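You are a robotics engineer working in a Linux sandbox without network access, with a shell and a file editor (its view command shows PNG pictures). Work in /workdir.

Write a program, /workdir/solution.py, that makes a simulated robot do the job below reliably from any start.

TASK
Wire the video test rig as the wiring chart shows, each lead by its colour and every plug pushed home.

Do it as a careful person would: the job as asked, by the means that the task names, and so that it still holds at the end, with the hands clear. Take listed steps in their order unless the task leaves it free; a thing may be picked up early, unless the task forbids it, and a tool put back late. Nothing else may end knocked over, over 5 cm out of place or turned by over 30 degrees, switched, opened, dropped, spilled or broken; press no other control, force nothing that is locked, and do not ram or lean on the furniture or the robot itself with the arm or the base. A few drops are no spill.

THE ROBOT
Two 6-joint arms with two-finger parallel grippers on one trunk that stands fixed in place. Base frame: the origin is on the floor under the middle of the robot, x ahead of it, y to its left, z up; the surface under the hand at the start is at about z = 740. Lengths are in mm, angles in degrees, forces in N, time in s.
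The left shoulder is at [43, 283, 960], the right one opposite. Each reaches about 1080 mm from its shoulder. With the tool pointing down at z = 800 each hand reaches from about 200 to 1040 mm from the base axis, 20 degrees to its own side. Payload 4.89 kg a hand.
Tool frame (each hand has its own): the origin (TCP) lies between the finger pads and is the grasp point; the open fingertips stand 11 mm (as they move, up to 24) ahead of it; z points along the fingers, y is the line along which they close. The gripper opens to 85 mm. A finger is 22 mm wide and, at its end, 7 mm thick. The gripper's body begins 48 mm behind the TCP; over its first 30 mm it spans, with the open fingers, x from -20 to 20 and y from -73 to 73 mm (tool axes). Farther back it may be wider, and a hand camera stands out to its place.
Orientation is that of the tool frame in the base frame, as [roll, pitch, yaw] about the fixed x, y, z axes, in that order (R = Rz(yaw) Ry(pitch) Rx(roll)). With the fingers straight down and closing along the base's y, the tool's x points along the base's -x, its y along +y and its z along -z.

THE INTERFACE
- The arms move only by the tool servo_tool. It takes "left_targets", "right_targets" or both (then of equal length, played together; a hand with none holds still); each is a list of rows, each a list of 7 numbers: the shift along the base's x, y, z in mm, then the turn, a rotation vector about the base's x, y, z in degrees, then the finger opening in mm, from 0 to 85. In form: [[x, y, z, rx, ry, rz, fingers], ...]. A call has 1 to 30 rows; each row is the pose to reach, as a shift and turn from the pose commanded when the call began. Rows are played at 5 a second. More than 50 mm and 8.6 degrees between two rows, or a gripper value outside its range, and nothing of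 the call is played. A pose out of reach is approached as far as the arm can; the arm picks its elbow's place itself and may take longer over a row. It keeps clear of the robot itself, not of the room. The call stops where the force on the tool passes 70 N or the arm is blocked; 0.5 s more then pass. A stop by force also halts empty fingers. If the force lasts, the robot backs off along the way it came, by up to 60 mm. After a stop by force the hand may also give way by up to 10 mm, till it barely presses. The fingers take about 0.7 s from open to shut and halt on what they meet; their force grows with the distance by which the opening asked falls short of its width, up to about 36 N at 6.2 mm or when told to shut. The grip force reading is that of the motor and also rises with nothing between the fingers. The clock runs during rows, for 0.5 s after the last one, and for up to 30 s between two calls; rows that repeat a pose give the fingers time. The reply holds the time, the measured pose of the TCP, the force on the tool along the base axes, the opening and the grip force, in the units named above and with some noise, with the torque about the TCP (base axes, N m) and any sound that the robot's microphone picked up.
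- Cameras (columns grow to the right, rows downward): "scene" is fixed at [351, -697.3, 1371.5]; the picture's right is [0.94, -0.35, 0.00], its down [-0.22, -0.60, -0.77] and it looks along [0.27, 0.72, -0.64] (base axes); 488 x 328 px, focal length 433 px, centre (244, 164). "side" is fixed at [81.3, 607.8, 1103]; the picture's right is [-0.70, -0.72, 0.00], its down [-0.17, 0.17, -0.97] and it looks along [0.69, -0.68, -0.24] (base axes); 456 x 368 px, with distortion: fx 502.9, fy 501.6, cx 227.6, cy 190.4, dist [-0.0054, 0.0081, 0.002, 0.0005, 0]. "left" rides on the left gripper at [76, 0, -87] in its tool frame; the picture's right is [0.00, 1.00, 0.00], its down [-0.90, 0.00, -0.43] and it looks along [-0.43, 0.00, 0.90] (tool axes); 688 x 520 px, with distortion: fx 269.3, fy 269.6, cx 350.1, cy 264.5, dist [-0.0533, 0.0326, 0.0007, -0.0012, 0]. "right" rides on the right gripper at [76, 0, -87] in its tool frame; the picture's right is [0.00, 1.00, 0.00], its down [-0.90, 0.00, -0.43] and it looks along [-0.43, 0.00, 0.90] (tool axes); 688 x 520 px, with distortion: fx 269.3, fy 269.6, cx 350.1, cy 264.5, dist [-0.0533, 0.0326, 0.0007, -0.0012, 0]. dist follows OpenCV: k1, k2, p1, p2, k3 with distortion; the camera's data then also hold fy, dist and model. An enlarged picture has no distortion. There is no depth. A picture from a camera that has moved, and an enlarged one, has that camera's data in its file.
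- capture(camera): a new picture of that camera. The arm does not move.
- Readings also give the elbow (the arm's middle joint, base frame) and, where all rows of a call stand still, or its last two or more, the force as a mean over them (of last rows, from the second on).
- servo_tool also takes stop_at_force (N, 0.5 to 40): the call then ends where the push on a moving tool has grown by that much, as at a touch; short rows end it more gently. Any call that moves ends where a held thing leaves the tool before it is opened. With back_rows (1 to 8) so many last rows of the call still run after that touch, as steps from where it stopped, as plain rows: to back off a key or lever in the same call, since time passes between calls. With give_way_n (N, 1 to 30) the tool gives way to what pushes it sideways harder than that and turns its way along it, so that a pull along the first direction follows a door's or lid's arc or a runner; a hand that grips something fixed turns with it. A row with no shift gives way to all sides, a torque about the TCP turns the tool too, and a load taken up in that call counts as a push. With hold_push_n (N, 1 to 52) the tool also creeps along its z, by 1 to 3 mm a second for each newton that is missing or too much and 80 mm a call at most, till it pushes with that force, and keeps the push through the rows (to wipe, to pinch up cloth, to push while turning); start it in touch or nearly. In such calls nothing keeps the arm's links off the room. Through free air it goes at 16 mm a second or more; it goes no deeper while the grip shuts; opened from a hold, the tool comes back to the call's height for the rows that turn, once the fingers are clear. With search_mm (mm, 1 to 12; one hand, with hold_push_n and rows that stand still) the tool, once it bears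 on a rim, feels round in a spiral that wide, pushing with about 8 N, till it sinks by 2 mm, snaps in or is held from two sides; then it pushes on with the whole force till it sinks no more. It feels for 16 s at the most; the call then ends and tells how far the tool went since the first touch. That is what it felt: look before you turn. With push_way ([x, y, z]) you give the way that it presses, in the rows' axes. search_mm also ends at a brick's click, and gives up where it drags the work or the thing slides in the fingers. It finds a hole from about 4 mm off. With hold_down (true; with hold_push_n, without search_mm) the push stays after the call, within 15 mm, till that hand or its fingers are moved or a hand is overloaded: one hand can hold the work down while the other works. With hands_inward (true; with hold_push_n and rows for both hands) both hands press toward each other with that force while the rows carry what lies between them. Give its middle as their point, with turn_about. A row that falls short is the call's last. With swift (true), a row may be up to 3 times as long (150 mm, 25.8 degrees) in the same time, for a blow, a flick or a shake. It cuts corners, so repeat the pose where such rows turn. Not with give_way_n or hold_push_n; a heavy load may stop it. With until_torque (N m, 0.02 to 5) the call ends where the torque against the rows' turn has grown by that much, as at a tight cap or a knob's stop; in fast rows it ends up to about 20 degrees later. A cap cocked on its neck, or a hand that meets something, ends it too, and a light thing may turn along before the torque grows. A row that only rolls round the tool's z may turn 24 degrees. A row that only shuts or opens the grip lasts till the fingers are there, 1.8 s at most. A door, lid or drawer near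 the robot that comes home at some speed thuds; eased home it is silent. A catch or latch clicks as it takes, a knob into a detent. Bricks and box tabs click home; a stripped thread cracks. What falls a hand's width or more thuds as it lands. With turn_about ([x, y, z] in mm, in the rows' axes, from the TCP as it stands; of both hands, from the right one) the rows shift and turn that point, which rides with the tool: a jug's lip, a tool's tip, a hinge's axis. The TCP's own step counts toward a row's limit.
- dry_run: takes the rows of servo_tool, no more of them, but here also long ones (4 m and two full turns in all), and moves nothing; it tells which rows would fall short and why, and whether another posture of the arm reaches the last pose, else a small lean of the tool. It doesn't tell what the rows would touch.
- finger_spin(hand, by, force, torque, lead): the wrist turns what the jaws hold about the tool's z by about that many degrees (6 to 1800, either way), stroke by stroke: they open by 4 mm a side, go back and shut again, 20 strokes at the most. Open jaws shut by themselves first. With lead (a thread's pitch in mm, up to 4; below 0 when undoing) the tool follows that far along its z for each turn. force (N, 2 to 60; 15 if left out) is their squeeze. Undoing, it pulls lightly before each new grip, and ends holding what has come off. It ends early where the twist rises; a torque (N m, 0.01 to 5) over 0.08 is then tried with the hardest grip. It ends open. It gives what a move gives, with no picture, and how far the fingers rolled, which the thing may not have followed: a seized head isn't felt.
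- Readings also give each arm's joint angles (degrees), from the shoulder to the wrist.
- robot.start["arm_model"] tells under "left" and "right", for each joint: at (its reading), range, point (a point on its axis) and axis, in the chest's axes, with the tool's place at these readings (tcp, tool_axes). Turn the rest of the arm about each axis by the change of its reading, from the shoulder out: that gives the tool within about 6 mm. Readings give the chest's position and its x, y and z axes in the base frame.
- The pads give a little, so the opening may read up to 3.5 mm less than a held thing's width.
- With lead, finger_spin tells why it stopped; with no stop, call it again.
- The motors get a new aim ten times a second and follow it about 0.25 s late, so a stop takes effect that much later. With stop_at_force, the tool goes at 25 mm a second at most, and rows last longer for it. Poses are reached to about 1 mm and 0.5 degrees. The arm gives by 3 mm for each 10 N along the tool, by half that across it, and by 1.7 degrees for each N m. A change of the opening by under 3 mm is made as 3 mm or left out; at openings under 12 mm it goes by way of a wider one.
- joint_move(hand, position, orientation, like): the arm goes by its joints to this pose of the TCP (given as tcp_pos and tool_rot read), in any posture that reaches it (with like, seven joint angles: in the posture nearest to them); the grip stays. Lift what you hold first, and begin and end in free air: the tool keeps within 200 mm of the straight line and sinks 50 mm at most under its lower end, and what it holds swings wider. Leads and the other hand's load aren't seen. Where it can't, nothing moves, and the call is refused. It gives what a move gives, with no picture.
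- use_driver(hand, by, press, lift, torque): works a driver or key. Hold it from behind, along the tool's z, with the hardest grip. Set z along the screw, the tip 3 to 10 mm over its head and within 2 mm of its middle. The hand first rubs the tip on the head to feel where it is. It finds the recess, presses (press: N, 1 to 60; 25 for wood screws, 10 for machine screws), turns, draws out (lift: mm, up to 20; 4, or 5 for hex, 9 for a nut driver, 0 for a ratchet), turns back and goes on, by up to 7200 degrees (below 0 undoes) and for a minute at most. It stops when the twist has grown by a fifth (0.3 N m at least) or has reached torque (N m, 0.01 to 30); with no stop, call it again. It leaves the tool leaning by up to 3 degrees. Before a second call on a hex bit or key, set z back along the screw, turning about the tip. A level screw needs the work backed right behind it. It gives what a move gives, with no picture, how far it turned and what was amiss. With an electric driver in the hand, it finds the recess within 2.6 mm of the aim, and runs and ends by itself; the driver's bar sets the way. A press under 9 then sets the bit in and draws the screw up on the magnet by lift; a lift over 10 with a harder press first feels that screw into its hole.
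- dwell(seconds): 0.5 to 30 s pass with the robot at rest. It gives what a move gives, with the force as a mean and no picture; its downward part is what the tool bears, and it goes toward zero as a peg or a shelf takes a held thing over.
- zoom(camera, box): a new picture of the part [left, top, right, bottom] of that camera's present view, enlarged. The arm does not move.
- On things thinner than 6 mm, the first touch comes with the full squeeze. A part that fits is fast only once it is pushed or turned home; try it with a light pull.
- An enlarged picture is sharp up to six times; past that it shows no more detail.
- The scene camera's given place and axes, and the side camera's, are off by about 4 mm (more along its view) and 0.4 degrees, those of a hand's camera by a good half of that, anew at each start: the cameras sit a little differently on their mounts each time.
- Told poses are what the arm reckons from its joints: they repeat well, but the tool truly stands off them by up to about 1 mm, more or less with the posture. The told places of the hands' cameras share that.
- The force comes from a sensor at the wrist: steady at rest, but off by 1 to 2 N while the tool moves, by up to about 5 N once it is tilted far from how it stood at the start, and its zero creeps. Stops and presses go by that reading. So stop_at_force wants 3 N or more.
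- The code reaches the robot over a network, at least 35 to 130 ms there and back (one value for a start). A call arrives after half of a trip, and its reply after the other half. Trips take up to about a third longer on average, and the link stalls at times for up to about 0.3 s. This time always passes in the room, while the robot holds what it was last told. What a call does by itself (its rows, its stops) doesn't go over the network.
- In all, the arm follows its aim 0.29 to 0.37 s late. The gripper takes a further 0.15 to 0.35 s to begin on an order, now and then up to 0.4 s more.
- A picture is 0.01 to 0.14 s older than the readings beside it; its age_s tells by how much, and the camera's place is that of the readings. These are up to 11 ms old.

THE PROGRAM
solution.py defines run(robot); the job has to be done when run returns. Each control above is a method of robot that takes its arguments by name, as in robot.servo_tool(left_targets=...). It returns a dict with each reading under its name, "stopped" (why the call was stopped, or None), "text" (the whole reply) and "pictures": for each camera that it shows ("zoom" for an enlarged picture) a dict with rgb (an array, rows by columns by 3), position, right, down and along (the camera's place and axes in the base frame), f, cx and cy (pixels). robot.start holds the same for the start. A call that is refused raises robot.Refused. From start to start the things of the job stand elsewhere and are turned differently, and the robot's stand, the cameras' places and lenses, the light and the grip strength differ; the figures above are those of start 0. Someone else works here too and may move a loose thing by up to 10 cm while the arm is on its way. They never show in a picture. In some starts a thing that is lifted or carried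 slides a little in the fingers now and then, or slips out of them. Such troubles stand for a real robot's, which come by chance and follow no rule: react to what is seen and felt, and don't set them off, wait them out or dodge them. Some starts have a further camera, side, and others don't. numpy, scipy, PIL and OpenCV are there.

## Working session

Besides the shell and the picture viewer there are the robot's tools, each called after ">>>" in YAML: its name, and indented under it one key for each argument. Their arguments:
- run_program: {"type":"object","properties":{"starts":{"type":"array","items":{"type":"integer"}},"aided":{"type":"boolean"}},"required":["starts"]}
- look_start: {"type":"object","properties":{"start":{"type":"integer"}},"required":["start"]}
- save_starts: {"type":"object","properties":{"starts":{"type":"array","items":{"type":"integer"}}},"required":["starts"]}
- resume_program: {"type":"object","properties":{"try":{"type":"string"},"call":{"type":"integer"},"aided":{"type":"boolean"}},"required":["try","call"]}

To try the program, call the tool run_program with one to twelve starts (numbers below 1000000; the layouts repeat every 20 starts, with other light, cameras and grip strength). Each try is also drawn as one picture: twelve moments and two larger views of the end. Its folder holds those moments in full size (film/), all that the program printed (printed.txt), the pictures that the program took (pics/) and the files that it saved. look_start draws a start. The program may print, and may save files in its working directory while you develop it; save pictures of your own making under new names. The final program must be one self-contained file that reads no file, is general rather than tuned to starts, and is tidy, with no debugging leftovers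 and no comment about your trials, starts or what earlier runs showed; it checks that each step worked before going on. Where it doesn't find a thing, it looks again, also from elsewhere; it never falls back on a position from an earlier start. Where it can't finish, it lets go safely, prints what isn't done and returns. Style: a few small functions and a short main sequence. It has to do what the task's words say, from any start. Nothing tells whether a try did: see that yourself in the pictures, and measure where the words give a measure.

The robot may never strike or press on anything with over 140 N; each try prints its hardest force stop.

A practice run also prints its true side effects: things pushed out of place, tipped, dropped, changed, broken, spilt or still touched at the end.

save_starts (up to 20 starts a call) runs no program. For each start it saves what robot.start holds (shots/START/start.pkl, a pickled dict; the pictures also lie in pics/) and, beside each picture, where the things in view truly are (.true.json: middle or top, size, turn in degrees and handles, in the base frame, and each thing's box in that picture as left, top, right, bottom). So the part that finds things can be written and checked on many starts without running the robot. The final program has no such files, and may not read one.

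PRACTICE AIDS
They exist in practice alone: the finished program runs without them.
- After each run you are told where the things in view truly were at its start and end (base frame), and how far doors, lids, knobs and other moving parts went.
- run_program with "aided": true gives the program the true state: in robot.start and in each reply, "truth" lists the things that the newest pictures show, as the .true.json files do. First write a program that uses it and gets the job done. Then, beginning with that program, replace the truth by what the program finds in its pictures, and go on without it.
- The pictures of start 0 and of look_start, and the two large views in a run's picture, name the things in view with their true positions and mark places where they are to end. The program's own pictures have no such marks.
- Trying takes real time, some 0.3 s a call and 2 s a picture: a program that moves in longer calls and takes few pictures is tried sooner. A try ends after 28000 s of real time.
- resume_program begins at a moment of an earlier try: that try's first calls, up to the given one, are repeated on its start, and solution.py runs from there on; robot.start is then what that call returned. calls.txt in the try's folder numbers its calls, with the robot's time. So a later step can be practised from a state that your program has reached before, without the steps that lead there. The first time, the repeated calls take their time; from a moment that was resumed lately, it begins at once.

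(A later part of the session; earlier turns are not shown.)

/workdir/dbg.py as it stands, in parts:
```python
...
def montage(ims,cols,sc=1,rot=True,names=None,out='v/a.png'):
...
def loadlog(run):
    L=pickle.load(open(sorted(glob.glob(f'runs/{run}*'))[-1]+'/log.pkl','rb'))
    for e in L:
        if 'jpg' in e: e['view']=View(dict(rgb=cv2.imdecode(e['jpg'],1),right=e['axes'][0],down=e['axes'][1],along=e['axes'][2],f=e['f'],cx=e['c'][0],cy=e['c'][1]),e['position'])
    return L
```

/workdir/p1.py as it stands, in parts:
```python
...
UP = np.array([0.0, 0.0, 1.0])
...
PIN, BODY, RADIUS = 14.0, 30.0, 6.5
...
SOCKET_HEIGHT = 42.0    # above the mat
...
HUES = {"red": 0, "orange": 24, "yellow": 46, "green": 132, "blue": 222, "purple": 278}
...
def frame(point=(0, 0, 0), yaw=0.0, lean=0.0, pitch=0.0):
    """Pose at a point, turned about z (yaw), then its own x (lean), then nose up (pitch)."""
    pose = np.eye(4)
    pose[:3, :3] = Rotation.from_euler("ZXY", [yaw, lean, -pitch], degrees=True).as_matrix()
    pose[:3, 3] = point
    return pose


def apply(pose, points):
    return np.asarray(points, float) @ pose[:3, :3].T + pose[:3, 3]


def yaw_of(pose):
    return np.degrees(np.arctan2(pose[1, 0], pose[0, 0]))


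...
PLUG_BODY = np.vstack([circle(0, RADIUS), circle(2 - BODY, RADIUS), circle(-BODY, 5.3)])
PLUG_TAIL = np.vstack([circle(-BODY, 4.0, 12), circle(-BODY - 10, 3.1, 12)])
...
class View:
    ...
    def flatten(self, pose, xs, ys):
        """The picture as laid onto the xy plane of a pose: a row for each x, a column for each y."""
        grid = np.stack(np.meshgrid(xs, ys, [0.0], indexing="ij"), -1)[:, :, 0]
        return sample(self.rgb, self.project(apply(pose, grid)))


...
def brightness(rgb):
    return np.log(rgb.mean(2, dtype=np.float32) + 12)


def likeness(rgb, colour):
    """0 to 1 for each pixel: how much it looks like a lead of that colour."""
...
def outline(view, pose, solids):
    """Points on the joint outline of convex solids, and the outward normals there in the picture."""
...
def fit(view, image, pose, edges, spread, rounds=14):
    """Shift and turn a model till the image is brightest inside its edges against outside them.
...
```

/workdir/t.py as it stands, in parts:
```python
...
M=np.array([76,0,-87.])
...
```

```bash
cd /workdir; cat p1.py dbg.py > t.py; cat >> t.py <<'E'
L=[e for e in loadlog('008_start10') if 'view' in e]; M=[e for e in loadlog('008_start2') if 'view' in e]
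montage([e['view'].rgb for e in L[2:]+[M[5],M[8]]],3,0.75)
E
python3 t.py
```

```text
(no output)
```

View /workdir/v/a.png

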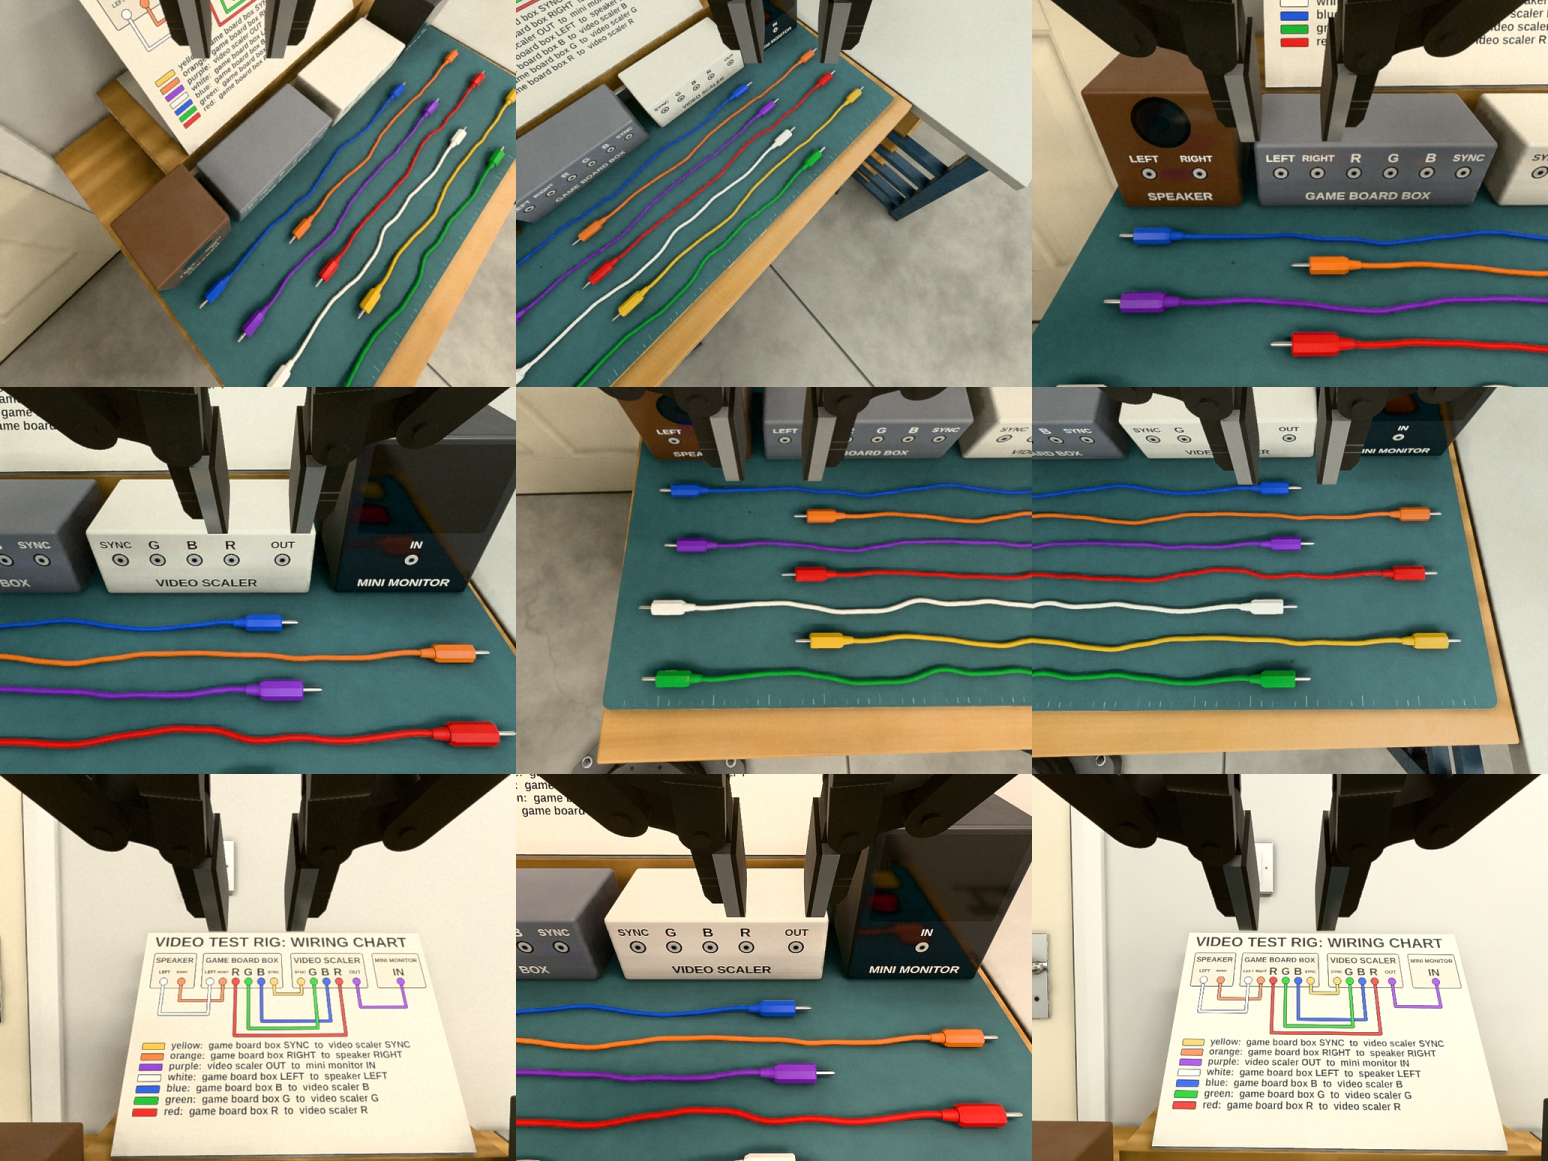

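```bash
cd /workdir; cat > p3.py <<'E'


# ---------------------------------------------------------------- finding things

def peaks(scores, least, apart):
    """Row and column of the scores above least, best first, each with room round it."""
    scores = scores.copy()
    while scores.max() > least:
        row, column = np.unravel_index(scores.argmax(), scores.shape)
        yield row, column
        scores[max(row - apart[0], 0):row + apart[0] + 1, max(column - apart[1], 0):column + apart[1] + 1] = -1


def plug_pattern(yaw, cell):
    """Weights that are positive on a plug seen from above and negative round it."""
    offsets = np.arange(-20, 21) * cell
    x, y, _ = apply(frame((-BODY / 2, 0, 0), -yaw), np.stack(np.meshgrid(offsets, offsets, [0], indexing="ij"), -1)[:, :, 0]).transpose(2, 0, 1)
    y = np.abs(y)
    inside = (x > -BODY + 1) & (x < -1) & (y < 5.5) | (x > -BODY - 10) & (x < -1) & (y < 2.5)
    outside = ((x > -BODY) & (x < 10) & (y > 9.5) & (y < 14) | (x > 3) & (x < 10) & (y < 14)
               | (x > -BODY - 12) & (x < -BODY - 3) & (y > 6.5) & (y < 12))
    return (inside / inside.sum() - outside / outside.sum()).astype(np.float32)


def find_plugs(view, mat, colour, xs, ys, least=0.62):
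    """Poses of the plugs of a colour that lie within xs and ys of the mat's frame, best first."""
    cell, yaws = 1.5, np.arange(0, 360, 10)
    xs, ys, plane = np.arange(*xs, cell), np.arange(*ys, cell), mat @ frame(UP * RADIUS)
    image = likeness(view.flatten(plane, xs, ys), colour)
    scores = np.array([cv2.filter2D(image, -1, plug_pattern(yaw, cell), borderType=cv2.BORDER_REPLICATE) for yaw in yaws])
    return [plane @ frame((xs[i], ys[j], 0), yaws[scores[:, i, j].argmax()]) @ frame((BODY / 2, 0, 0))
            for i, j in peaks(scores.max(0), least, (14, 14))]


def fit_plug(view, colour, pose, spread):
    """The pose of a plug refined by its outline, and how clearly that shows."""
    return fit(view, likeness(view.rgb, colour), pose, outline(view, pose, [PLUG_BODY, PLUG_TAIL]), spread)


RING = ((2.1, -1), (5.6, 1))        # radii of a socket's edges, and whether it is bright inside them


def find_sockets(view, rig, depths, ys):
    """Middles of the empty sockets that face the robot, within depths and ys of the rig's frame."""
    cell = 0.5
    zs = np.arange(-14, 15) * cell
    radius = np.hypot(*np.meshgrid(zs, zs))
    pattern = cv2.GaussianBlur(((radius > RING[0][0]) & (radius < RING[1][0])).astype(np.float32), (0, 0), 1)
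    within = (radius < 6.6).astype(np.float32)
    depths, ys = np.arange(*depths, 0.75), np.arange(*ys, cell)
    strips = [brightness(view.flatten(rig @ frame((d, 0, SOCKET_HEIGHT), pitch=90), zs, ys)) for d in depths]
    scores = np.nan_to_num([cv2.matchTemplate(s, pattern, cv2.TM_CCOEFF_NORMED, mask=within)[0] for s in strips],
                           posinf=0, neginf=0)
    return [(apply(rig, (depths[i], ys[j + 14], SOCKET_HEIGHT)), scores[i, j]) for i, j in peaks(scores, 0.5, (200, 30))]
E
cat p1.py p3.py dbg.py > t.py; cat >> t.py <<'E'
for run in ('008_start10','008_start2','008_start7'):
    A=loadlog(run); R=[e for e in A if e['who']=='rig'][0]; L=[e for e in A if 'view' in e]
    P=np.array([t['centre'] for t in R['truth'] if 'plug' in t['name']]); rig=R['rig']
    for k in (2,3,6,7):
        v=L[k]['view']; t=time.time(); s=''; E=[]
        for c in list(HUES)+['white']:
            ps=find_plugs(v,frame((0,0,750)),c,(350,1050),(-500,550)); s+=f'{c[:2]}{len(ps)} '
            for p in ps:
                q,cc=fit_plug(v,c,p,(2,2,0,0,0,5)); m=apply(q,(-13,0,0)); d=np.linalg.norm(P-m,axis=1)
                if d.min()<15: E.append(np.r_[(np.linalg.inv(rig)[:3,:3]@(m-P[d.argmin()]))[:2],(yaw_of(q)-yaw_of(rig))%180-90,cc])
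                elif c not in('yellow','green'): s+=f'FALSE{m}{cc:.2f}'
        E=np.array(E); print(run,k,s,'mean',E.mean(0),'sd',E.std(0),'%.1fs'%(time.time()-t))
    for k,sg in ((4,1),(5,-1)):
        S=find_sockets(L[k]['view'],rig,(-70,70),(-400,400)); S.sort(key=lambda s:-apply(np.linalg.inv(rig),s[0])[1])
        print('  ',[(*np.round(apply(np.linalg.inv(rig),s)[:2],1).tolist(),round(float(c),2)) for s,c in S])
E
python3 t.py
```

```text
008_start10 2 re5 FALSE[808.48 279.69 756.5 ]0.43FALSE[1034.96  234.45  756.5 ]0.43FALSE[ 872.73 -239.91  756.5 ]0.31or9 FALSE[877.41 327.44 756.5 ]0.59FALSE[ 705.21 -242.31  756.5 ]0.22FALSE[1037.12  380.98  756.5 ]0.47FALSE[ 924.61 -204.72  756.5 ]0.35FALSE[451.1   10.96 756.5 ]0.31FALSE[642.9  227.17 756.5 ]0.29FALSE[552.34 311.68 756.5 ]0.26ye4 gr3 bl13 FALSE[820.9  305.84 756.5 ]0.47FALSE[846.87 -82.82 756.5 ]0.34FALSE[818.84 -52.99 756.5 ]0.40FALSE[788.38 -22.96 756.5 ]0.38FALSE[761.43  13.7  756.5 ]0.35FALSE[623.21 151.69 756.5 ]0.32FALSE[675.09  92.88 756.5 ]0.30FALSE[739.81  34.96 756.5 ]0.36FALSE[561.94 211.2  756.5 ]0.24FALSE[698.72  70.23 756.5 ]0.34FALSE[652.64 114.92 756.5 ]0.33pu3 FALSE[852.55 325.33 756.5 ]0.56wh13 FALSE[ 641.18 -217.91  756.5 ]0.27FALSE[450.93 -23.07 756.5 ]0.26FALSE[751.85 287.22 756.5 ]0.32FALSE[1016.41  355.84  756.5 ]0.29FALSE[ 919.83 -329.75  756.5 ]0.27FALSE[902.81  74.22 756.5 ]0.33FALSE[1031.94  -68.11  756.5 ]0.27FALSE[ 973.84 -125.4   756.5 ]0.31FALSE[ 458.02 -134.84  756.5 ]0.21FALSE[816.36  14.4  756.5 ]0.28FALSE[1024.59  252.34  756.5 ]0.29 mean [ 0.96 -0.41 -0.91  0.52] sd [0.61 1.21 0.78 0.04] 6.4s
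008_start10 3 re2 or3 ye13 gr1 bl11 FALSE[824.55 -66.77 756.5 ]0.33FALSE[590.42 182.51 756.5 ]0.37FALSE[802.23 -44.75 756.5 ]0.31FALSE[734.3  31.  756.5]0.30FALSE[761.35   5.42 756.5 ]0.30FALSE[777.93 -17.5  756.5 ]0.27FALSE[704.4   54.68 756.5 ]0.28FALSE[678.48  80.93 756.5 ]0.30FALSE[620.21 146.34 756.5 ]0.36FALSE[651.2  107.77 756.5 ]0.35pu2 FALSE[531.03 158.07 756.5 ]0.32wh11 FALSE[1021.79 -247.23  756.5 ]0.34FALSE[805.11 285.13 756.5 ]0.29FALSE[803.37  36.13 756.5 ]0.33FALSE[1028.96  -21.57  756.5 ]0.33FALSE[890.2 122.9 756.5]0.32FALSE[ 941.75 -320.29  756.5 ]0.29FALSE[939.37 -89.99 756.5 ]0.39FALSE[ 460.08 -483.89  756.5 ]0.24FALSE[471.97 130.45 756.5 ]0.32FALSE[934.78 335.24 756.5 ]0.22 mean [-2.42  0.3  -2.46  0.52] sd [0.7  5.59 3.08 0.04] 6.0s
008_start10 6 re1 or6 FALSE[564.79 359.22 756.5 ]0.30FALSE[584.9  264.01 756.5 ]0.30FALSE[587.72 356.28 756.5 ]0.36FALSE[ 595.99 -133.75  756.5 ]0.25FALSE[672.18 271.29 756.5 ]0.29ye1 gr1 bl3 FALSE[790.41 -28.11 756.5 ]0.33FALSE[762.93   7.6  756.5 ]0.30pu1 wh10 FALSE[460.04 -42.44 756.5 ]0.33FALSE[420.91  -5.54 756.5 ]0.22FALSE[481.55 -64.86 756.5 ]0.37FALSE[504.73 -88.46 756.5 ]0.30FALSE[811.35  28.03 756.5 ]0.31FALSE[ 565.13 -150.7   756.5 ]0.30FALSE[906.    37.94 756.5 ]0.30FALSE[498.15 468.13 756.5 ]0.27FALSE[883.55  49.91 756.5 ]0.26 mean [-0.86 -1.06 -0.17  0.54] sd [0.91 0.39 1.84 0.01] 5.0s
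008_start10 7 re1 or1 ye2 gr1 bl2 FALSE[690.88  73.29 756.5 ]0.33pu1 wh11 FALSE[ 840.   -423.61  756.5 ]0.26FALSE[ 611.73 -194.86  756.5 ]0.30FALSE[ 646.89 -230.79  756.5 ]0.35FALSE[809.73  91.61 756.5 ]0.36FALSE[932.71  -4.11 756.5 ]0.30FALSE[974.23 -47.31 756.5 ]0.29FALSE[915.96 -88.27 756.5 ]0.25FALSE[843.23  -4.54 756.5 ]0.28FALSE[ 668.26 -252.44  756.5 ]0.32FALSE[851.55  76.94 756.5 ]0.35 mean [-1.24 -0.45 -0.54  0.54] sd [0.28 0.48 0.71 0.01] 5.1s
   [(15.5, 311.5, 0.51), (-6.3, 292.0, 0.92), (-6.3, 248.5, 0.93), (-6.2, 179.0, 0.91), (-5.5, 147.5, 0.9), (-5.5, 116.0, 0.92), (-5.5, 84.5, 0.93), (-5.5, 53.0, 0.93), (-5.5, 21.5, 0.92), (-4.8, -45.5, 0.8)]
   [(-6.2, 45.0, 0.67), (-5.5, 14.5, 0.91), (-5.5, -52.0, 0.88), (-5.5, -83.5, 0.86), (-5.5, -115.0, 0.85), (-4.8, -146.5, 0.85), (-4.8, -190.0, 0.84), (-4.8, -300.5, 0.9)]
008_start2 2 re3 FALSE[947.79 217.14 756.5 ]0.47FALSE[587.32 180.42 756.5 ]0.25or19 FALSE[ 463.7  -130.37  756.5 ]0.24FALSE[730.85 329.45 756.5 ]0.44FALSE[728.46 279.39 756.5 ]0.33FALSE[648.97 161.93 756.5 ]0.23FALSE[459.86 117.08 756.5 ]0.24FALSE[867.27 412.35 756.5 ]0.30FALSE[456.87  85.72 756.5 ]0.20FALSE[457.24 377.03 756.5 ]0.24FALSE[462.06 131.34 756.5 ]0.20FALSE[727.13 365.88 756.5 ]0.35FALSE[456.95  52.92 756.5 ]0.20FALSE[460.18 -15.8  756.5 ]0.24FALSE[462.18 170.94 756.5 ]0.18FALSE[457.2   21.12 756.5 ]0.21FALSE[459.77 268.8  756.5 ]0.22FALSE[459.72 -39.83 756.5 ]0.24FALSE[459.67  -3.74 756.5 ]0.24FALSE[462.01 192.   756.5 ]0.18ye10 gr5 bl20 FALSE[987.81 216.82 756.5 ]0.54FALSE[ 680.05 -114.31  756.5 ]0.43FALSE[676.87 268.35 756.5 ]0.28FALSE[676.93 -75.66 756.5 ]0.33FALSE[678.23 -53.72 756.5 ]0.36FALSE[677.67 216.55 756.5 ]0.26FALSE[681.94 246.41 756.5 ]0.29FALSE[680.92  38.06 756.5 ]0.33FALSE[751.72 347.05 756.5 ]0.37FALSE[675.5  141.35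 756.5 ]0.30FALSE[681.11  52.8  756.5 ]0.36FALSE[671.08 116.44 756.5 ]0.28FALSE[680.   183.14 756.5 ]0.24FALSE[673.23 162.14 756.5 ]0.24FALSE[678.06  -6.53 756.5 ]0.35FALSE[681.73  85.7  756.5 ]0.31FALSE[680.81  12.36 756.5 ]0.34pu5 FALSE[1033.39  216.68  756.5 ]0.57FALSE[ 616.85 -116.27  756.5 ]0.33wh10 FALSE[ 921.6 -331.3  756.5]0.34FALSE[724.04  -1.28 756.5 ]0.33FALSE[895.11 231.92 756.5 ]0.25FALSE[835.    -9.79 756.5 ]0.32FALSE[ 834.87 -208.43  756.5 ]0.28FALSE[ 753.45 -208.46  756.5 ]0.28FALSE[ 555.63 -108.93  756.5 ]0.43 mean [-0.04 -1.78  0.04  0.51] sd [0.57 6.41 2.74 0.05] 7.3s
008_start2 3 re4 FALSE[945.61 298.57 756.5 ]0.45FALSE[ 589.23 -246.57  756.5 ]0.43or28 FALSE[460.06 133.54 756.5 ]0.30FALSE[ 578.65 -330.86  756.5 ]0.32FALSE[ 610.08 -330.1   756.5 ]0.36FALSE[ 740.25 -329.75  756.5 ]0.38FALSE[ 634.94 -330.01  756.5 ]0.37FALSE[ 515.71 -331.85  756.5 ]0.34FALSE[ 550.93 -331.04  756.5 ]0.31FALSE[ 658.63 -329.99  756.5 ]0.39FALSE[ 689.15 -329.67  756.5 ]0.36FALSE[ 767.69 -330.13  756.5 ]0.40FALSE[ 707.47 -329.47  756.5 ]0.36FALSE[953.65 359.64 756.5 ]0.33FALSE[ 497.65 -332.31  756.5 ]0.34FALSE[ 468.7  -331.78  756.5 ]0.30FALSE[ 647.93 -246.6   756.5 ]0.21FALSE[ 960.51 -330.93  756.5 ]0.31FALSE[459.93  25.89 756.5 ]0.24FALSE[459.38  11.36 756.5 ]0.23FALSE[ 923.77 -329.2   756.5 ]0.30FALSE[459.76  48.36 756.5 ]0.24FALSE[459.67  73.48 756.5 ]0.24FALSE[459.53  96.9  756.5 ]0.25FALSE[939.78 348.61 756.5 ]0.27FALSE[ 898.62 -184.22  756.5 ]0.31FALSE[459.35 -12.83 756.5 ]0.23ye3 gr5 bl9 FALSE[987.61 327.78 756.5 ]0.48FALSE[ 680.96 -114.59  756.5 ]0.43FALSE[677.64 227.64 756.5 ]0.37FALSE[678.24 -38.03 756.5 ]0.35FALSE[680.04 -60.39 756.5 ]0.33FALSE[678.32 -14.44 756.5 ]0.36FALSE[683.66  62.97 756.5 ]0.36FALSE[675.38 136.01 756.5 ]0.39pu3 FALSE[1034.52  374.5   756.5 ]0.56FALSE[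 618.45 -126.28  756.5 ]0.42wh15 FALSE[447.79 127.2  756.5 ]0.32FALSE[448.13   5.41 756.5 ]0.27FALSE[447.96  40.36 756.5 ]0.27FALSE[1033.3  393.2  756.5]0.35FALSE[442.96 -22.24 756.5 ]0.26FALSE[ 903.86 -170.93  756.5 ]0.29FALSE[ 733.44 -159.84  756.5 ]0.31FALSE[441.52 113.59 756.5 ]0.37FALSE[ 447.96 -353.18  756.5 ]0.25FALSE[835.65  43.2  756.5 ]0.29FALSE[447.93  65.71 756.5 ]0.27FALSE[ 844.23 -150.28  756.5 ]0.30FALSE[964.88 349.28 756.5 ]0.31FALSE[ 928.16 -344.72  756.5 ]0.30 mean [ 0.32 -2.06 -0.66  0.52] sd [1.14 5.87 1.43 0.02] 6.5s
008_start2 6 re2 or20 FALSE[796.5  273.53 756.5 ]0.40FALSE[459.45  30.57 756.5 ]0.27FALSE[459.3  108.52 756.5 ]0.24FALSE[740.98 336.37 756.5 ]0.35FALSE[458.62 131.27 756.5 ]0.22FALSE[459.24  89.81 756.5 ]0.24FALSE[783.   410.29 756.5 ]0.29FALSE[461.69 176.58 756.5 ]0.17FALSE[458.78 199.08 756.5 ]0.20FALSE[459.43  62.49 756.5 ]0.23FALSE[458.89 373.6  756.5 ]0.26FALSE[730.16 370.18 756.5 ]0.27FALSE[801.07 385.62 756.5 ]0.19FALSE[458.71 227.24 756.5 ]0.18FALSE[461.19 271.65 756.5 ]0.17FALSE[458.9  295.23 756.5 ]0.20FALSE[461.31 246.49 756.5 ]0.16FALSE[458.87 329.96 756.5 ]0.21ye2 gr2 bl11 FALSE[679.61 309.51 756.5 ]0.21FALSE[676.49 -24.99 756.5 ]0.34FALSE[673.44 268.87 756.5 ]0.22FALSE[669.9  171.83 756.5 ]0.29FALSE[677.36  40.79 756.5 ]0.33FALSE[674.35 226.03 756.5 ]0.26FALSE[674.36 138.37 756.5 ]0.31FALSE[676.74  62.27 756.5 ]0.32FALSE[679.04 196.96 756.5 ]0.27FALSE[678.75   9.58 756.5 ]0.28pu2 wh6 FALSE[806.91 -57.15 756.5 ]0.37FALSE[729.7   -0.78 756.5 ]0.30FALSE[427.49 430.52 756.5 ]0.22FALSE[798.19 -35.21 756.5 ]0.26FALSE[802.73 544.66 756.5 ]0.19 mean [-0.81 -4.21  3.27  0.5 ] sd [0.73 6.01 3.74 0.06] 6.3s
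008_start2 7 re2 or20 FALSE[462.35  64.   756.5 ]0.26FALSE[ 720.41 -327.21  756.5 ]0.34FALSE[ 679.28 -327.52  756.5 ]0.32FALSE[ 653.67 -327.92  756.5 ]0.30FALSE[ 501.78 -329.21  756.5 ]0.19FALSE[ 548.71 -329.4   756.5 ]0.24FALSE[ 634.69 -328.05  756.5 ]0.30FALSE[ 520.48 -329.74  756.5 ]0.21FALSE[ 575.7  -328.37  756.5 ]0.26FALSE[ 463.83 -324.94  756.5 ]0.31FALSE[ 594.87 -328.22  756.5 ]0.27FALSE[ 742.9  -327.64  756.5 ]0.31FALSE[462.53  -8.52 756.5 ]0.20FALSE[456.38 -27.24 756.5 ]0.18FALSE[462.33  13.35 756.5 ]0.20FALSE[456.33 -48.2  756.5 ]0.18FALSE[462.12  36.57 756.5 ]0.20FALSE[463.46 -72.51 756.5 ]0.17ye2 gr2 bl3 FALSE[674.97 123.06 756.5 ]0.32pu2 wh8 FALSE[782.81  49.96 756.5 ]0.35FALSE[ 814.24 -445.35  756.5 ]0.28FALSE[ 812.51 -117.29  756.5 ]0.26FALSE[ 803.42 -166.68  756.5 ]0.29FALSE[ 435.69 -355.65  756.5 ]0.22FALSE[ 733.21 -163.78  756.5 ]0.27FALSE[793.48  -8.88 756.5 ]0.33 mean [-0.45  7.    1.79  0.49] sd [0.46 6.48 5.47 0.07] 6.0s
   [(18.5, 313.5, 0.5), (-3.2, 293.5, 0.91), (-4.0, 249.5, 0.94), (-4.0, 179.5, 0.92), (-4.7, 148.0, 0.89), (-4.7, 116.0, 0.93), (-4.7, 84.5, 0.94), (-4.7, 53.0, 0.94), (-4.7, 21.5, 0.94), (-5.5, -45.0, 0.85)]
   [(-4.7, 50.0, 0.91), (-4.7, 18.0, 0.94), (-4.7, -49.5, 0.92), (-4.7, -81.5, 0.89), (-4.7, -113.0, 0.91), (-4.7, -144.5, 0.89), (-4.7, -188.0, 0.88), (-4.8, -298.5, 0.91)]
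008_start7 2 re4 or24 FALSE[508.83 246.74 756.5 ]0.25FALSE[775.09 367.45 756.5 ]0.34FALSE[509.78 275.24 756.5 ]0.22FALSE[508.4  215.97 756.5 ]0.25FALSE[782.67 415.6  756.5 ]0.39FALSE[929.34 519.61 756.5 ]0.31FALSE[776.57 449.33 756.5 ]0.33FALSE[508.4  209.03 756.5 ]0.23FALSE[510.07 300.64 756.5 ]0.23FALSE[508.86 175.22 756.5 ]0.22FALSE[507.01 102.93 756.5 ]0.29FALSE[512.25 470.14 756.5 ]0.26FALSE[510.91 403.36 756.5 ]0.27FALSE[511.58 383.89 756.5 ]0.24FALSE[507.76 125.49 756.5 ]0.23FALSE[510.48 319.59 756.5 ]0.23FALSE[511.76 427.11 756.5 ]0.26FALSE[510.31 351.16 756.5 ]0.26FALSE[508.32 159.52 756.5 ]0.22FALSE[507.4   82.19 756.5 ]0.24ye8 gr4 bl20 FALSE[722.57 -13.66 756.5 ]0.29FALSE[727.63 398.17 756.5 ]0.32FALSE[725.87 355.18 756.5 ]0.35FALSE[720.25  13.99 756.5 ]0.34FALSE[726.72 305.6  756.5 ]0.33FALSE[726.7  141.84 756.5 ]0.32FALSE[721.8   35.02 756.5 ]0.36FALSE[721.67 227.6  756.5 ]0.26FALSE[722.05  81.46 756.5 ]0.34FALSE[720.64 251.63 756.5 ]0.30FALSE[726.23 188.26 756.5 ]0.27FALSE[727.38 165.2  756.5 ]0.29FALSE[726.96 282.84 756.5 ]0.29FALSE[ 480.34 -123.87  756.5 ]0.27FALSE[721.03  53.93 756.5 ]0.34FALSE[730.23 334.07 756.5 ]0.33FALSE[729.18 114.03 756.5 ]0.29FALSE[811.45 439.75 756.5 ]0.28pu4 FALSE[667.8  397.88 756.5 ]0.41wh22 FALSE[ 459.34 -106.65  756.5 ]0.43FALSE[1049.71  373.47  756.5 ]0.38FALSE[1029.11  367.64  756.5 ]0.34FALSE[468.7  -66.35 756.5 ]0.30FALSE[769.13  91.9  756.5 ]0.31FALSE[ 687.59 -234.75  756.5 ]0.23FALSE[960.01 490.59 756.5 ]0.32FALSE[ 482.66 -106.79  756.5 ]0.34FALSE[787.28 499.17 756.5 ]0.31FALSE[ 971.88 -245.17  756.5 ]0.31FALSE[955.34 154.7  756.5 ]0.27FALSE[947.7  248.32 756.5 ]0.26FALSE[948.37 342.42 756.5 ]0.27FALSE[ 890.58 -102.81  756.5 ]0.31FALSE[457.12 487.87 756.5 ]0.24FALSE[949.29 280.17 756.5 ]0.30FALSE[ 771.92 -271.11  756.5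 ]0.28FALSE[1004.93  359.74  756.5 ]0.30FALSE[893.14  82.91 756.5 ]0.29FALSE[ 978.11 -360.77  756.5 ]0.28 mean [-2.23  0.37  1.63  0.51] sd [0.72 7.88 2.94 0.05] 8.8s
008_start7 3 re2 or14 FALSE[508.75 151.66 756.5 ]0.32FALSE[ 506.75 -197.55  756.5 ]0.27FALSE[ 830.96 -193.53  756.5 ]0.34FALSE[ 506.5  -166.61  756.5 ]0.27FALSE[ 506.73 -139.94  756.5 ]0.29FALSE[ 507.31 -111.97  756.5 ]0.27FALSE[701.   236.01 756.5 ]0.39FALSE[ 507.14 -228.83  756.5 ]0.25FALSE[506.63 -78.86 756.5 ]0.28FALSE[507.59  -7.25 756.5 ]0.28FALSE[508.03 -29.49 756.5 ]0.26FALSE[506.9  -59.86 756.5 ]0.28ye5 gr3 bl11 FALSE[725.83 -15.52 756.5 ]0.32FALSE[724.37 246.48 756.5 ]0.42FALSE[724.81  30.37 756.5 ]0.40FALSE[730.58 129.52 756.5 ]0.41FALSE[725.6  203.16 756.5 ]0.39FALSE[729.11 170.64 756.5 ]0.42FALSE[725.65  19.73 756.5 ]0.39FALSE[724.81  72.35 756.5 ]0.39FALSE[725.09 227.11 756.5 ]0.40FALSE[728.3  111.49 756.5 ]0.39pu2 wh10 FALSE[951.47 -54.61 756.5 ]0.33FALSE[771.15 -64.93 756.5 ]0.32FALSE[493.6  144.62 756.5 ]0.28FALSE[895.46 -52.98 756.5 ]0.29FALSE[890.29 141.82 756.5 ]0.30FALSE[ 457.73 -248.41  756.5 ]0.29FALSE[ 451.27 -478.77  756.5 ]0.27FALSE[456.64 137.07 756.5 ]0.21FALSE[953.13 348.   756.5 ]0.28 mean [0.84 5.04 0.61 0.49] sd [0.12 6.49 4.04 0.06] 6.7s
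008_start7 6 re2 or20 FALSE[506.95 123.09 756.5 ]0.32FALSE[506.47 472.37 756.5 ]0.28FALSE[507.14 181.25 756.5 ]0.25FALSE[507.05 145.15 756.5 ]0.27FALSE[507.71 227.44 756.5 ]0.23FALSE[849.13 360.2  756.5 ]0.43FALSE[508.1  253.01 756.5 ]0.22FALSE[510.47 302.19 756.5 ]0.19FALSE[507.93 275.78 756.5 ]0.20FALSE[510.89 323.58 756.5 ]0.17FALSE[511.89 361.29 756.5 ]0.17FALSE[508.19 384.31 756.5 ]0.16FALSE[506.29 420.6  756.5 ]0.18FALSE[507.14 205.9  756.5 ]0.25FALSE[512.29 440.69 756.5 ]0.19FALSE[830.39 494.14 756.5 ]0.25FALSE[773.44 450.76 756.5 ]0.24FALSE[793.05 424.55 756.5 ]0.35ye3 gr2 bl14 FALSE[729.58 398.07 756.5 ]0.22FALSE[721.7   63.83 756.5 ]0.34FALSE[722.58 341.06 756.5 ]0.25FALSE[722.31 362.34 756.5 ]0.27FALSE[723.21 126.67 756.5 ]0.32FALSE[722.13 237.97 756.5 ]0.32FALSE[731.2  319.52 756.5 ]0.24FALSE[723.56 150.12 756.5 ]0.31FALSE[723.41 304.19 756.5 ]0.23FALSE[726.4  184.69 756.5 ]0.29FALSE[725.97 260.4  756.5 ]0.25FALSE[716.19  92.91 756.5 ]0.28FALSE[715.81 206.08 756.5 ]0.27pu1 wh7 FALSE[769.2   85.79 756.5 ]0.32FALSE[855.94  29.53 756.5 ]0.29FALSE[752.66 375.48 756.5 ]0.30FALSE[480.56 524.76 756.5 ]0.21FALSE[856.03  45.2  756.5 ]0.27FALSE[751.54 280.03 756.5 ]0.29 mean [-1.82 -4.29  2.65  0.51] sd [0.65 5.41 3.59 0.06] 6.9s
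008_start7 7 re2 or15 FALSE[509.19 155.57 756.5 ]0.31FALSE[ 691.02 -164.82  756.5 ]0.30FALSE[507.35 -95.57 756.5 ]0.27FALSE[507.85 -19.52 756.5 ]0.28FALSE[507.21 -66.16 756.5 ]0.26FALSE[507.74  -5.07 756.5 ]0.27FALSE[ 507.   -118.02  756.5 ]0.27FALSE[507.99  23.6  756.5 ]0.26FALSE[508.23 122.9  756.5 ]0.21FALSE[508.75  69.1  756.5 ]0.24FALSE[508.98  95.22 756.5 ]0.23FALSE[ 506.03 -216.24  756.5 ]0.26FALSE[ 506.51 -146.64  756.5 ]0.27FALSE[508.66  45.16 756.5 ]0.26ye2 gr2 bl10 FALSE[724.27 210.83 756.5 ]0.34FALSE[726.79 136.72 756.5 ]0.33FALSE[720.    16.25 756.5 ]0.29FALSE[723.65  57.07 756.5 ]0.30FALSE[729.76 165.24 756.5 ]0.30FALSE[726.01 193.31 756.5 ]0.29FALSE[724.32  74.62 756.5 ]0.30FALSE[726.   117.67 756.5 ]0.32pu2 wh12 FALSE[814.68 135.08 756.5 ]0.33FALSE[ 850.92 -354.08  756.5 ]0.26FALSE[494.02 150.94 756.5 ]0.25FALSE[845.54 -15.89 756.5 ]0.30FALSE[854.37 -73.41 756.5 ]0.26FALSE[769.2  -67.18 756.5 ]0.27FALSE[778.55  44.51 756.5 ]0.30FALSE[ 478.02 -259.17  756.5 ]0.21FALSE[832.8   92.97 756.5 ]0.34FALSE[770.01 -32.56 756.5 ]0.27FALSE[ 478.52 -208.05  756.5 ]0.25 mean [-0.92  5.11  3.44  0.48] sd [0.4  6.04 5.19 0.07] 6.7s
   [(14.8, 310.5, 0.52), (-7.0, 291.0, 0.94), (-7.0, 248.0, 0.94), (-7.0, 178.5, 0.93), (-7.0, 147.0, 0.94), (-7.0, 115.5, 0.94), (-7.0, 84.5, 0.9), (-7.0, 53.0, 0.92), (-7.0, 21.5, 0.93), (-7.8, -44.5, 0.81)]
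   [(-3.2, 49.0, 0.91), (-3.2, 17.0, 0.9), (-3.2, -50.0, 0.82), (-3.2, -82.0, 0.8), (-3.2, -113.5, 0.78), (-3.2, -145.5, 0.79), (-3.2, -189.0, 0.76), (-4.0, -299.5, 0.91)]
```

```bash
cd /workdir && ls && cat p1.py
```

```text
dbg.py
geo.py
hook.py
lib0.py
lib1.py
mm.py
mont.py
p1.py
p2.py
p3.py
pics
runs
sh.py
shots
solution.py
start0
t.py
tr.py
v
import cv2
import numpy as np
from scipy.spatial.transform import Rotation

HANDS = ("left", "right")
UP = np.array([0.0, 0.0, 1.0])

# A plug's frame has its origin on the body's front face and x along the pin (mm).
PIN, BODY, RADIUS = 14.0, 30.0, 6.5
GRIP_AT = 18.0          # the fingers' middle, behind the front face
SOCKET_HEIGHT = 42.0    # above the mat
OPEN = 22.0             # finger opening that straddles one plug
TIP = 24.1              # fingertips ahead of the TCP at that opening
HUES = {"red": 0, "orange": 24, "yellow": 46, "green": 132, "blue": 222, "purple": 278}


# ---------------------------------------------------------------- geometry

def frame(point=(0, 0, 0), yaw=0.0, lean=0.0, pitch=0.0):
    """Pose at a point, turned about z (yaw), then its own x (lean), then nose up (pitch)."""
    pose = np.eye(4)
    pose[:3, :3] = Rotation.from_euler("ZXY", [yaw, lean, -pitch], degrees=True).as_matrix()
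    pose[:3, 3] = point
    return pose


def apply(pose, points):
    return np.asarray(points, float) @ pose[:3, :3].T + pose[:3, 3]


def yaw_of(pose):
    return np.degrees(np.arctan2(pose[1, 0], pose[0, 0]))


FINGERS_DOWN = np.diag([-1.0, 1.0, -1.0, 1.0])


def circle(x, radius, count=8):
    """Corners of a regular polygon round the x axis, with a flat side up."""
    angles = (np.arange(count) + 0.5) * 2 * np.pi / count
    reach = radius / np.cos(np.pi / count)
    return np.stack([np.full(count, x), reach * np.cos(angles), reach * np.sin(angles)], 1)


PLUG_BODY = np.vstack([circle(0, RADIUS), circle(2 - BODY, RADIUS), circle(-BODY, 5.3)])
PLUG_TAIL = np.vstack([circle(-BODY, 4.0, 12), circle(-BODY - 10, 3.1, 12)])


# ---------------------------------------------------------------- pictures

class View:
    """A picture and the place of its camera."""

    def __init__(self, picture, position):
        self.rgb = np.ascontiguousarray(picture["rgb"])
        self.position = position
        self.axes = np.array([picture["right"], picture["down"], picture["along"]])
        self.focal, self.centre = picture["f"], np.array([picture["cx"], picture["cy"]])

    def project(self, points):
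        local = (points - self.position) @ self.axes.T
        return self.centre + self.focal * local[..., :2] / np.maximum(local[..., 2:], 1.0)

    def flatten(self, pose, xs, ys):
        """The picture as laid onto the xy plane of a pose: a row for each x, a column for each y."""
        grid = np.stack(np.meshgrid(xs, ys, [0.0], indexing="ij"), -1)[:, :, 0]
        return sample(self.rgb, self.project(apply(pose, grid)))


def sample(image, pixels):
    return cv2.remap(image, pixels.astype(np.float32), None, cv2.INTER_LINEAR)


def brightness(rgb):
    return np.log(rgb.mean(2, dtype=np.float32) + 12)


def likeness(rgb, colour):
    """0 to 1 for each pixel: how much it looks like a lead of that colour."""
    hue, saturation, value = cv2.split(cv2.cvtColor(rgb.astype(np.float32) / 255, cv2.COLOR_RGB2HSV))
    if colour == "white":
        return np.clip((0.42 - saturation) / 0.15, 0, 1) * np.clip((value - 0.4) / 0.35, 0, 1)
    off = np.abs((hue - HUES[colour] + 180) % 360 - 180)
    width = 12 if HUES[colour] < 60 else 26
    return (np.clip((width - off) / 6 + 0.5, 0, 1) * np.clip((saturation - 0.25) / 0.2, 0, 1)
            * np.clip((value - 0.12) / 0.15, 0, 1))


def outline(view, pose, solids):
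    """Points on the joint outline of convex solids, and the outward normals there in the picture."""
    pixels = [view.project(apply(pose, solid)).astype(np.float32) for solid in solids]
    hulls = [cv2.convexHull(p, returnPoints=False)[:, 0] for p in pixels]
    points, normals = [], []
    for solid, flat, hull in zip(solids, pixels, hulls):
        others = [p[h] for p, h in zip(pixels, hulls) if p is not flat]
        for a, b in zip(hull, np.roll(hull, -1)):
            side = flat[b] - flat[a]
            count = int(np.ceil(np.linalg.norm(side) / 8))
            for t in (np.arange(count) + 0.5) / count:
                if all(cv2.pointPolygonTest(o, (flat[a] + t * side).tolist(), False) < 0 for o in others):
                    points.append(solid[a] + t * (solid[b] - solid[a]))
                    normals.append(np.array([side[1], -side[0]]) / np.linalg.norm(side))
    return np.array(points), np.array(normals)


def fit(view, image, pose, edges, spread, rounds=14):
    """Shift and turn a model till the image is brightest inside its edges against outside them.

    spread is the doubt along and about the model's own axes (mm, degrees).
    Returns the best pose and the mean contrast across the edges.
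    """
    points, normals = edges
    spread = np.array(spread, float) + 1e-6
    mean, cover = np.zeros(6), np.diag(spread ** 2)
    rng = np.random.default_rng(0)
    pixels_per_mm = view.focal / np.linalg.norm(pose[:3, 3] - view.position)
    for width in np.geomspace(1.6 * pixels_per_mm, 2.0, rounds):
        tries = rng.multivariate_normal(mean, cover, 900)
        turns = Rotation.from_rotvec(tries[:, 3:], degrees=True).as_matrix()
        pixels = view.project(apply(pose, points @ turns.transpose(0, 2, 1) + tries[:, None, :3]))
        soft = cv2.GaussianBlur(image, (0, 0), width / 1.5)
        contrast = np.clip(sample(soft, pixels - width * normals) - sample(soft, pixels + width * normals),
                           -0.6, 0.6).mean(1)
        best = np.argsort(0.001 * ((tries / spread) ** 2).sum(1) - contrast)[:45]
        mean, cover = tries[best].mean(0), 2.0 * np.cov(tries[best].T)
    change = np.eye(4)
    change[:3, :3], change[:3, 3] = Rotation.from_rotvec(mean[3:], degrees=True).as_matrix(), mean[:3]
    return pose @ change, contrast[best].mean()


def pad_offset(view, tool, gap):
    """How far the pads' light side faces appear off their true place in the tool frame."""
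    faces = [np.array([[11, side * (gap / 2 + y), z] for y in (1.5, 6.5) for z in (-10.9, 23.0)])
             for side in (-1, 1)]
    points, normals = outline(view, tool, faces)
    clear = points[:, 2] < 13          # nearer the tips, the background borders on the faces
    seen, contrast = fit(view, brightness(view.rgb), tool, (points[clear], normals[clear]), (3, 3, 3, 0, 0, 0))
    return (np.linalg.inv(tool) @ seen)[:3, 3], contrast
```

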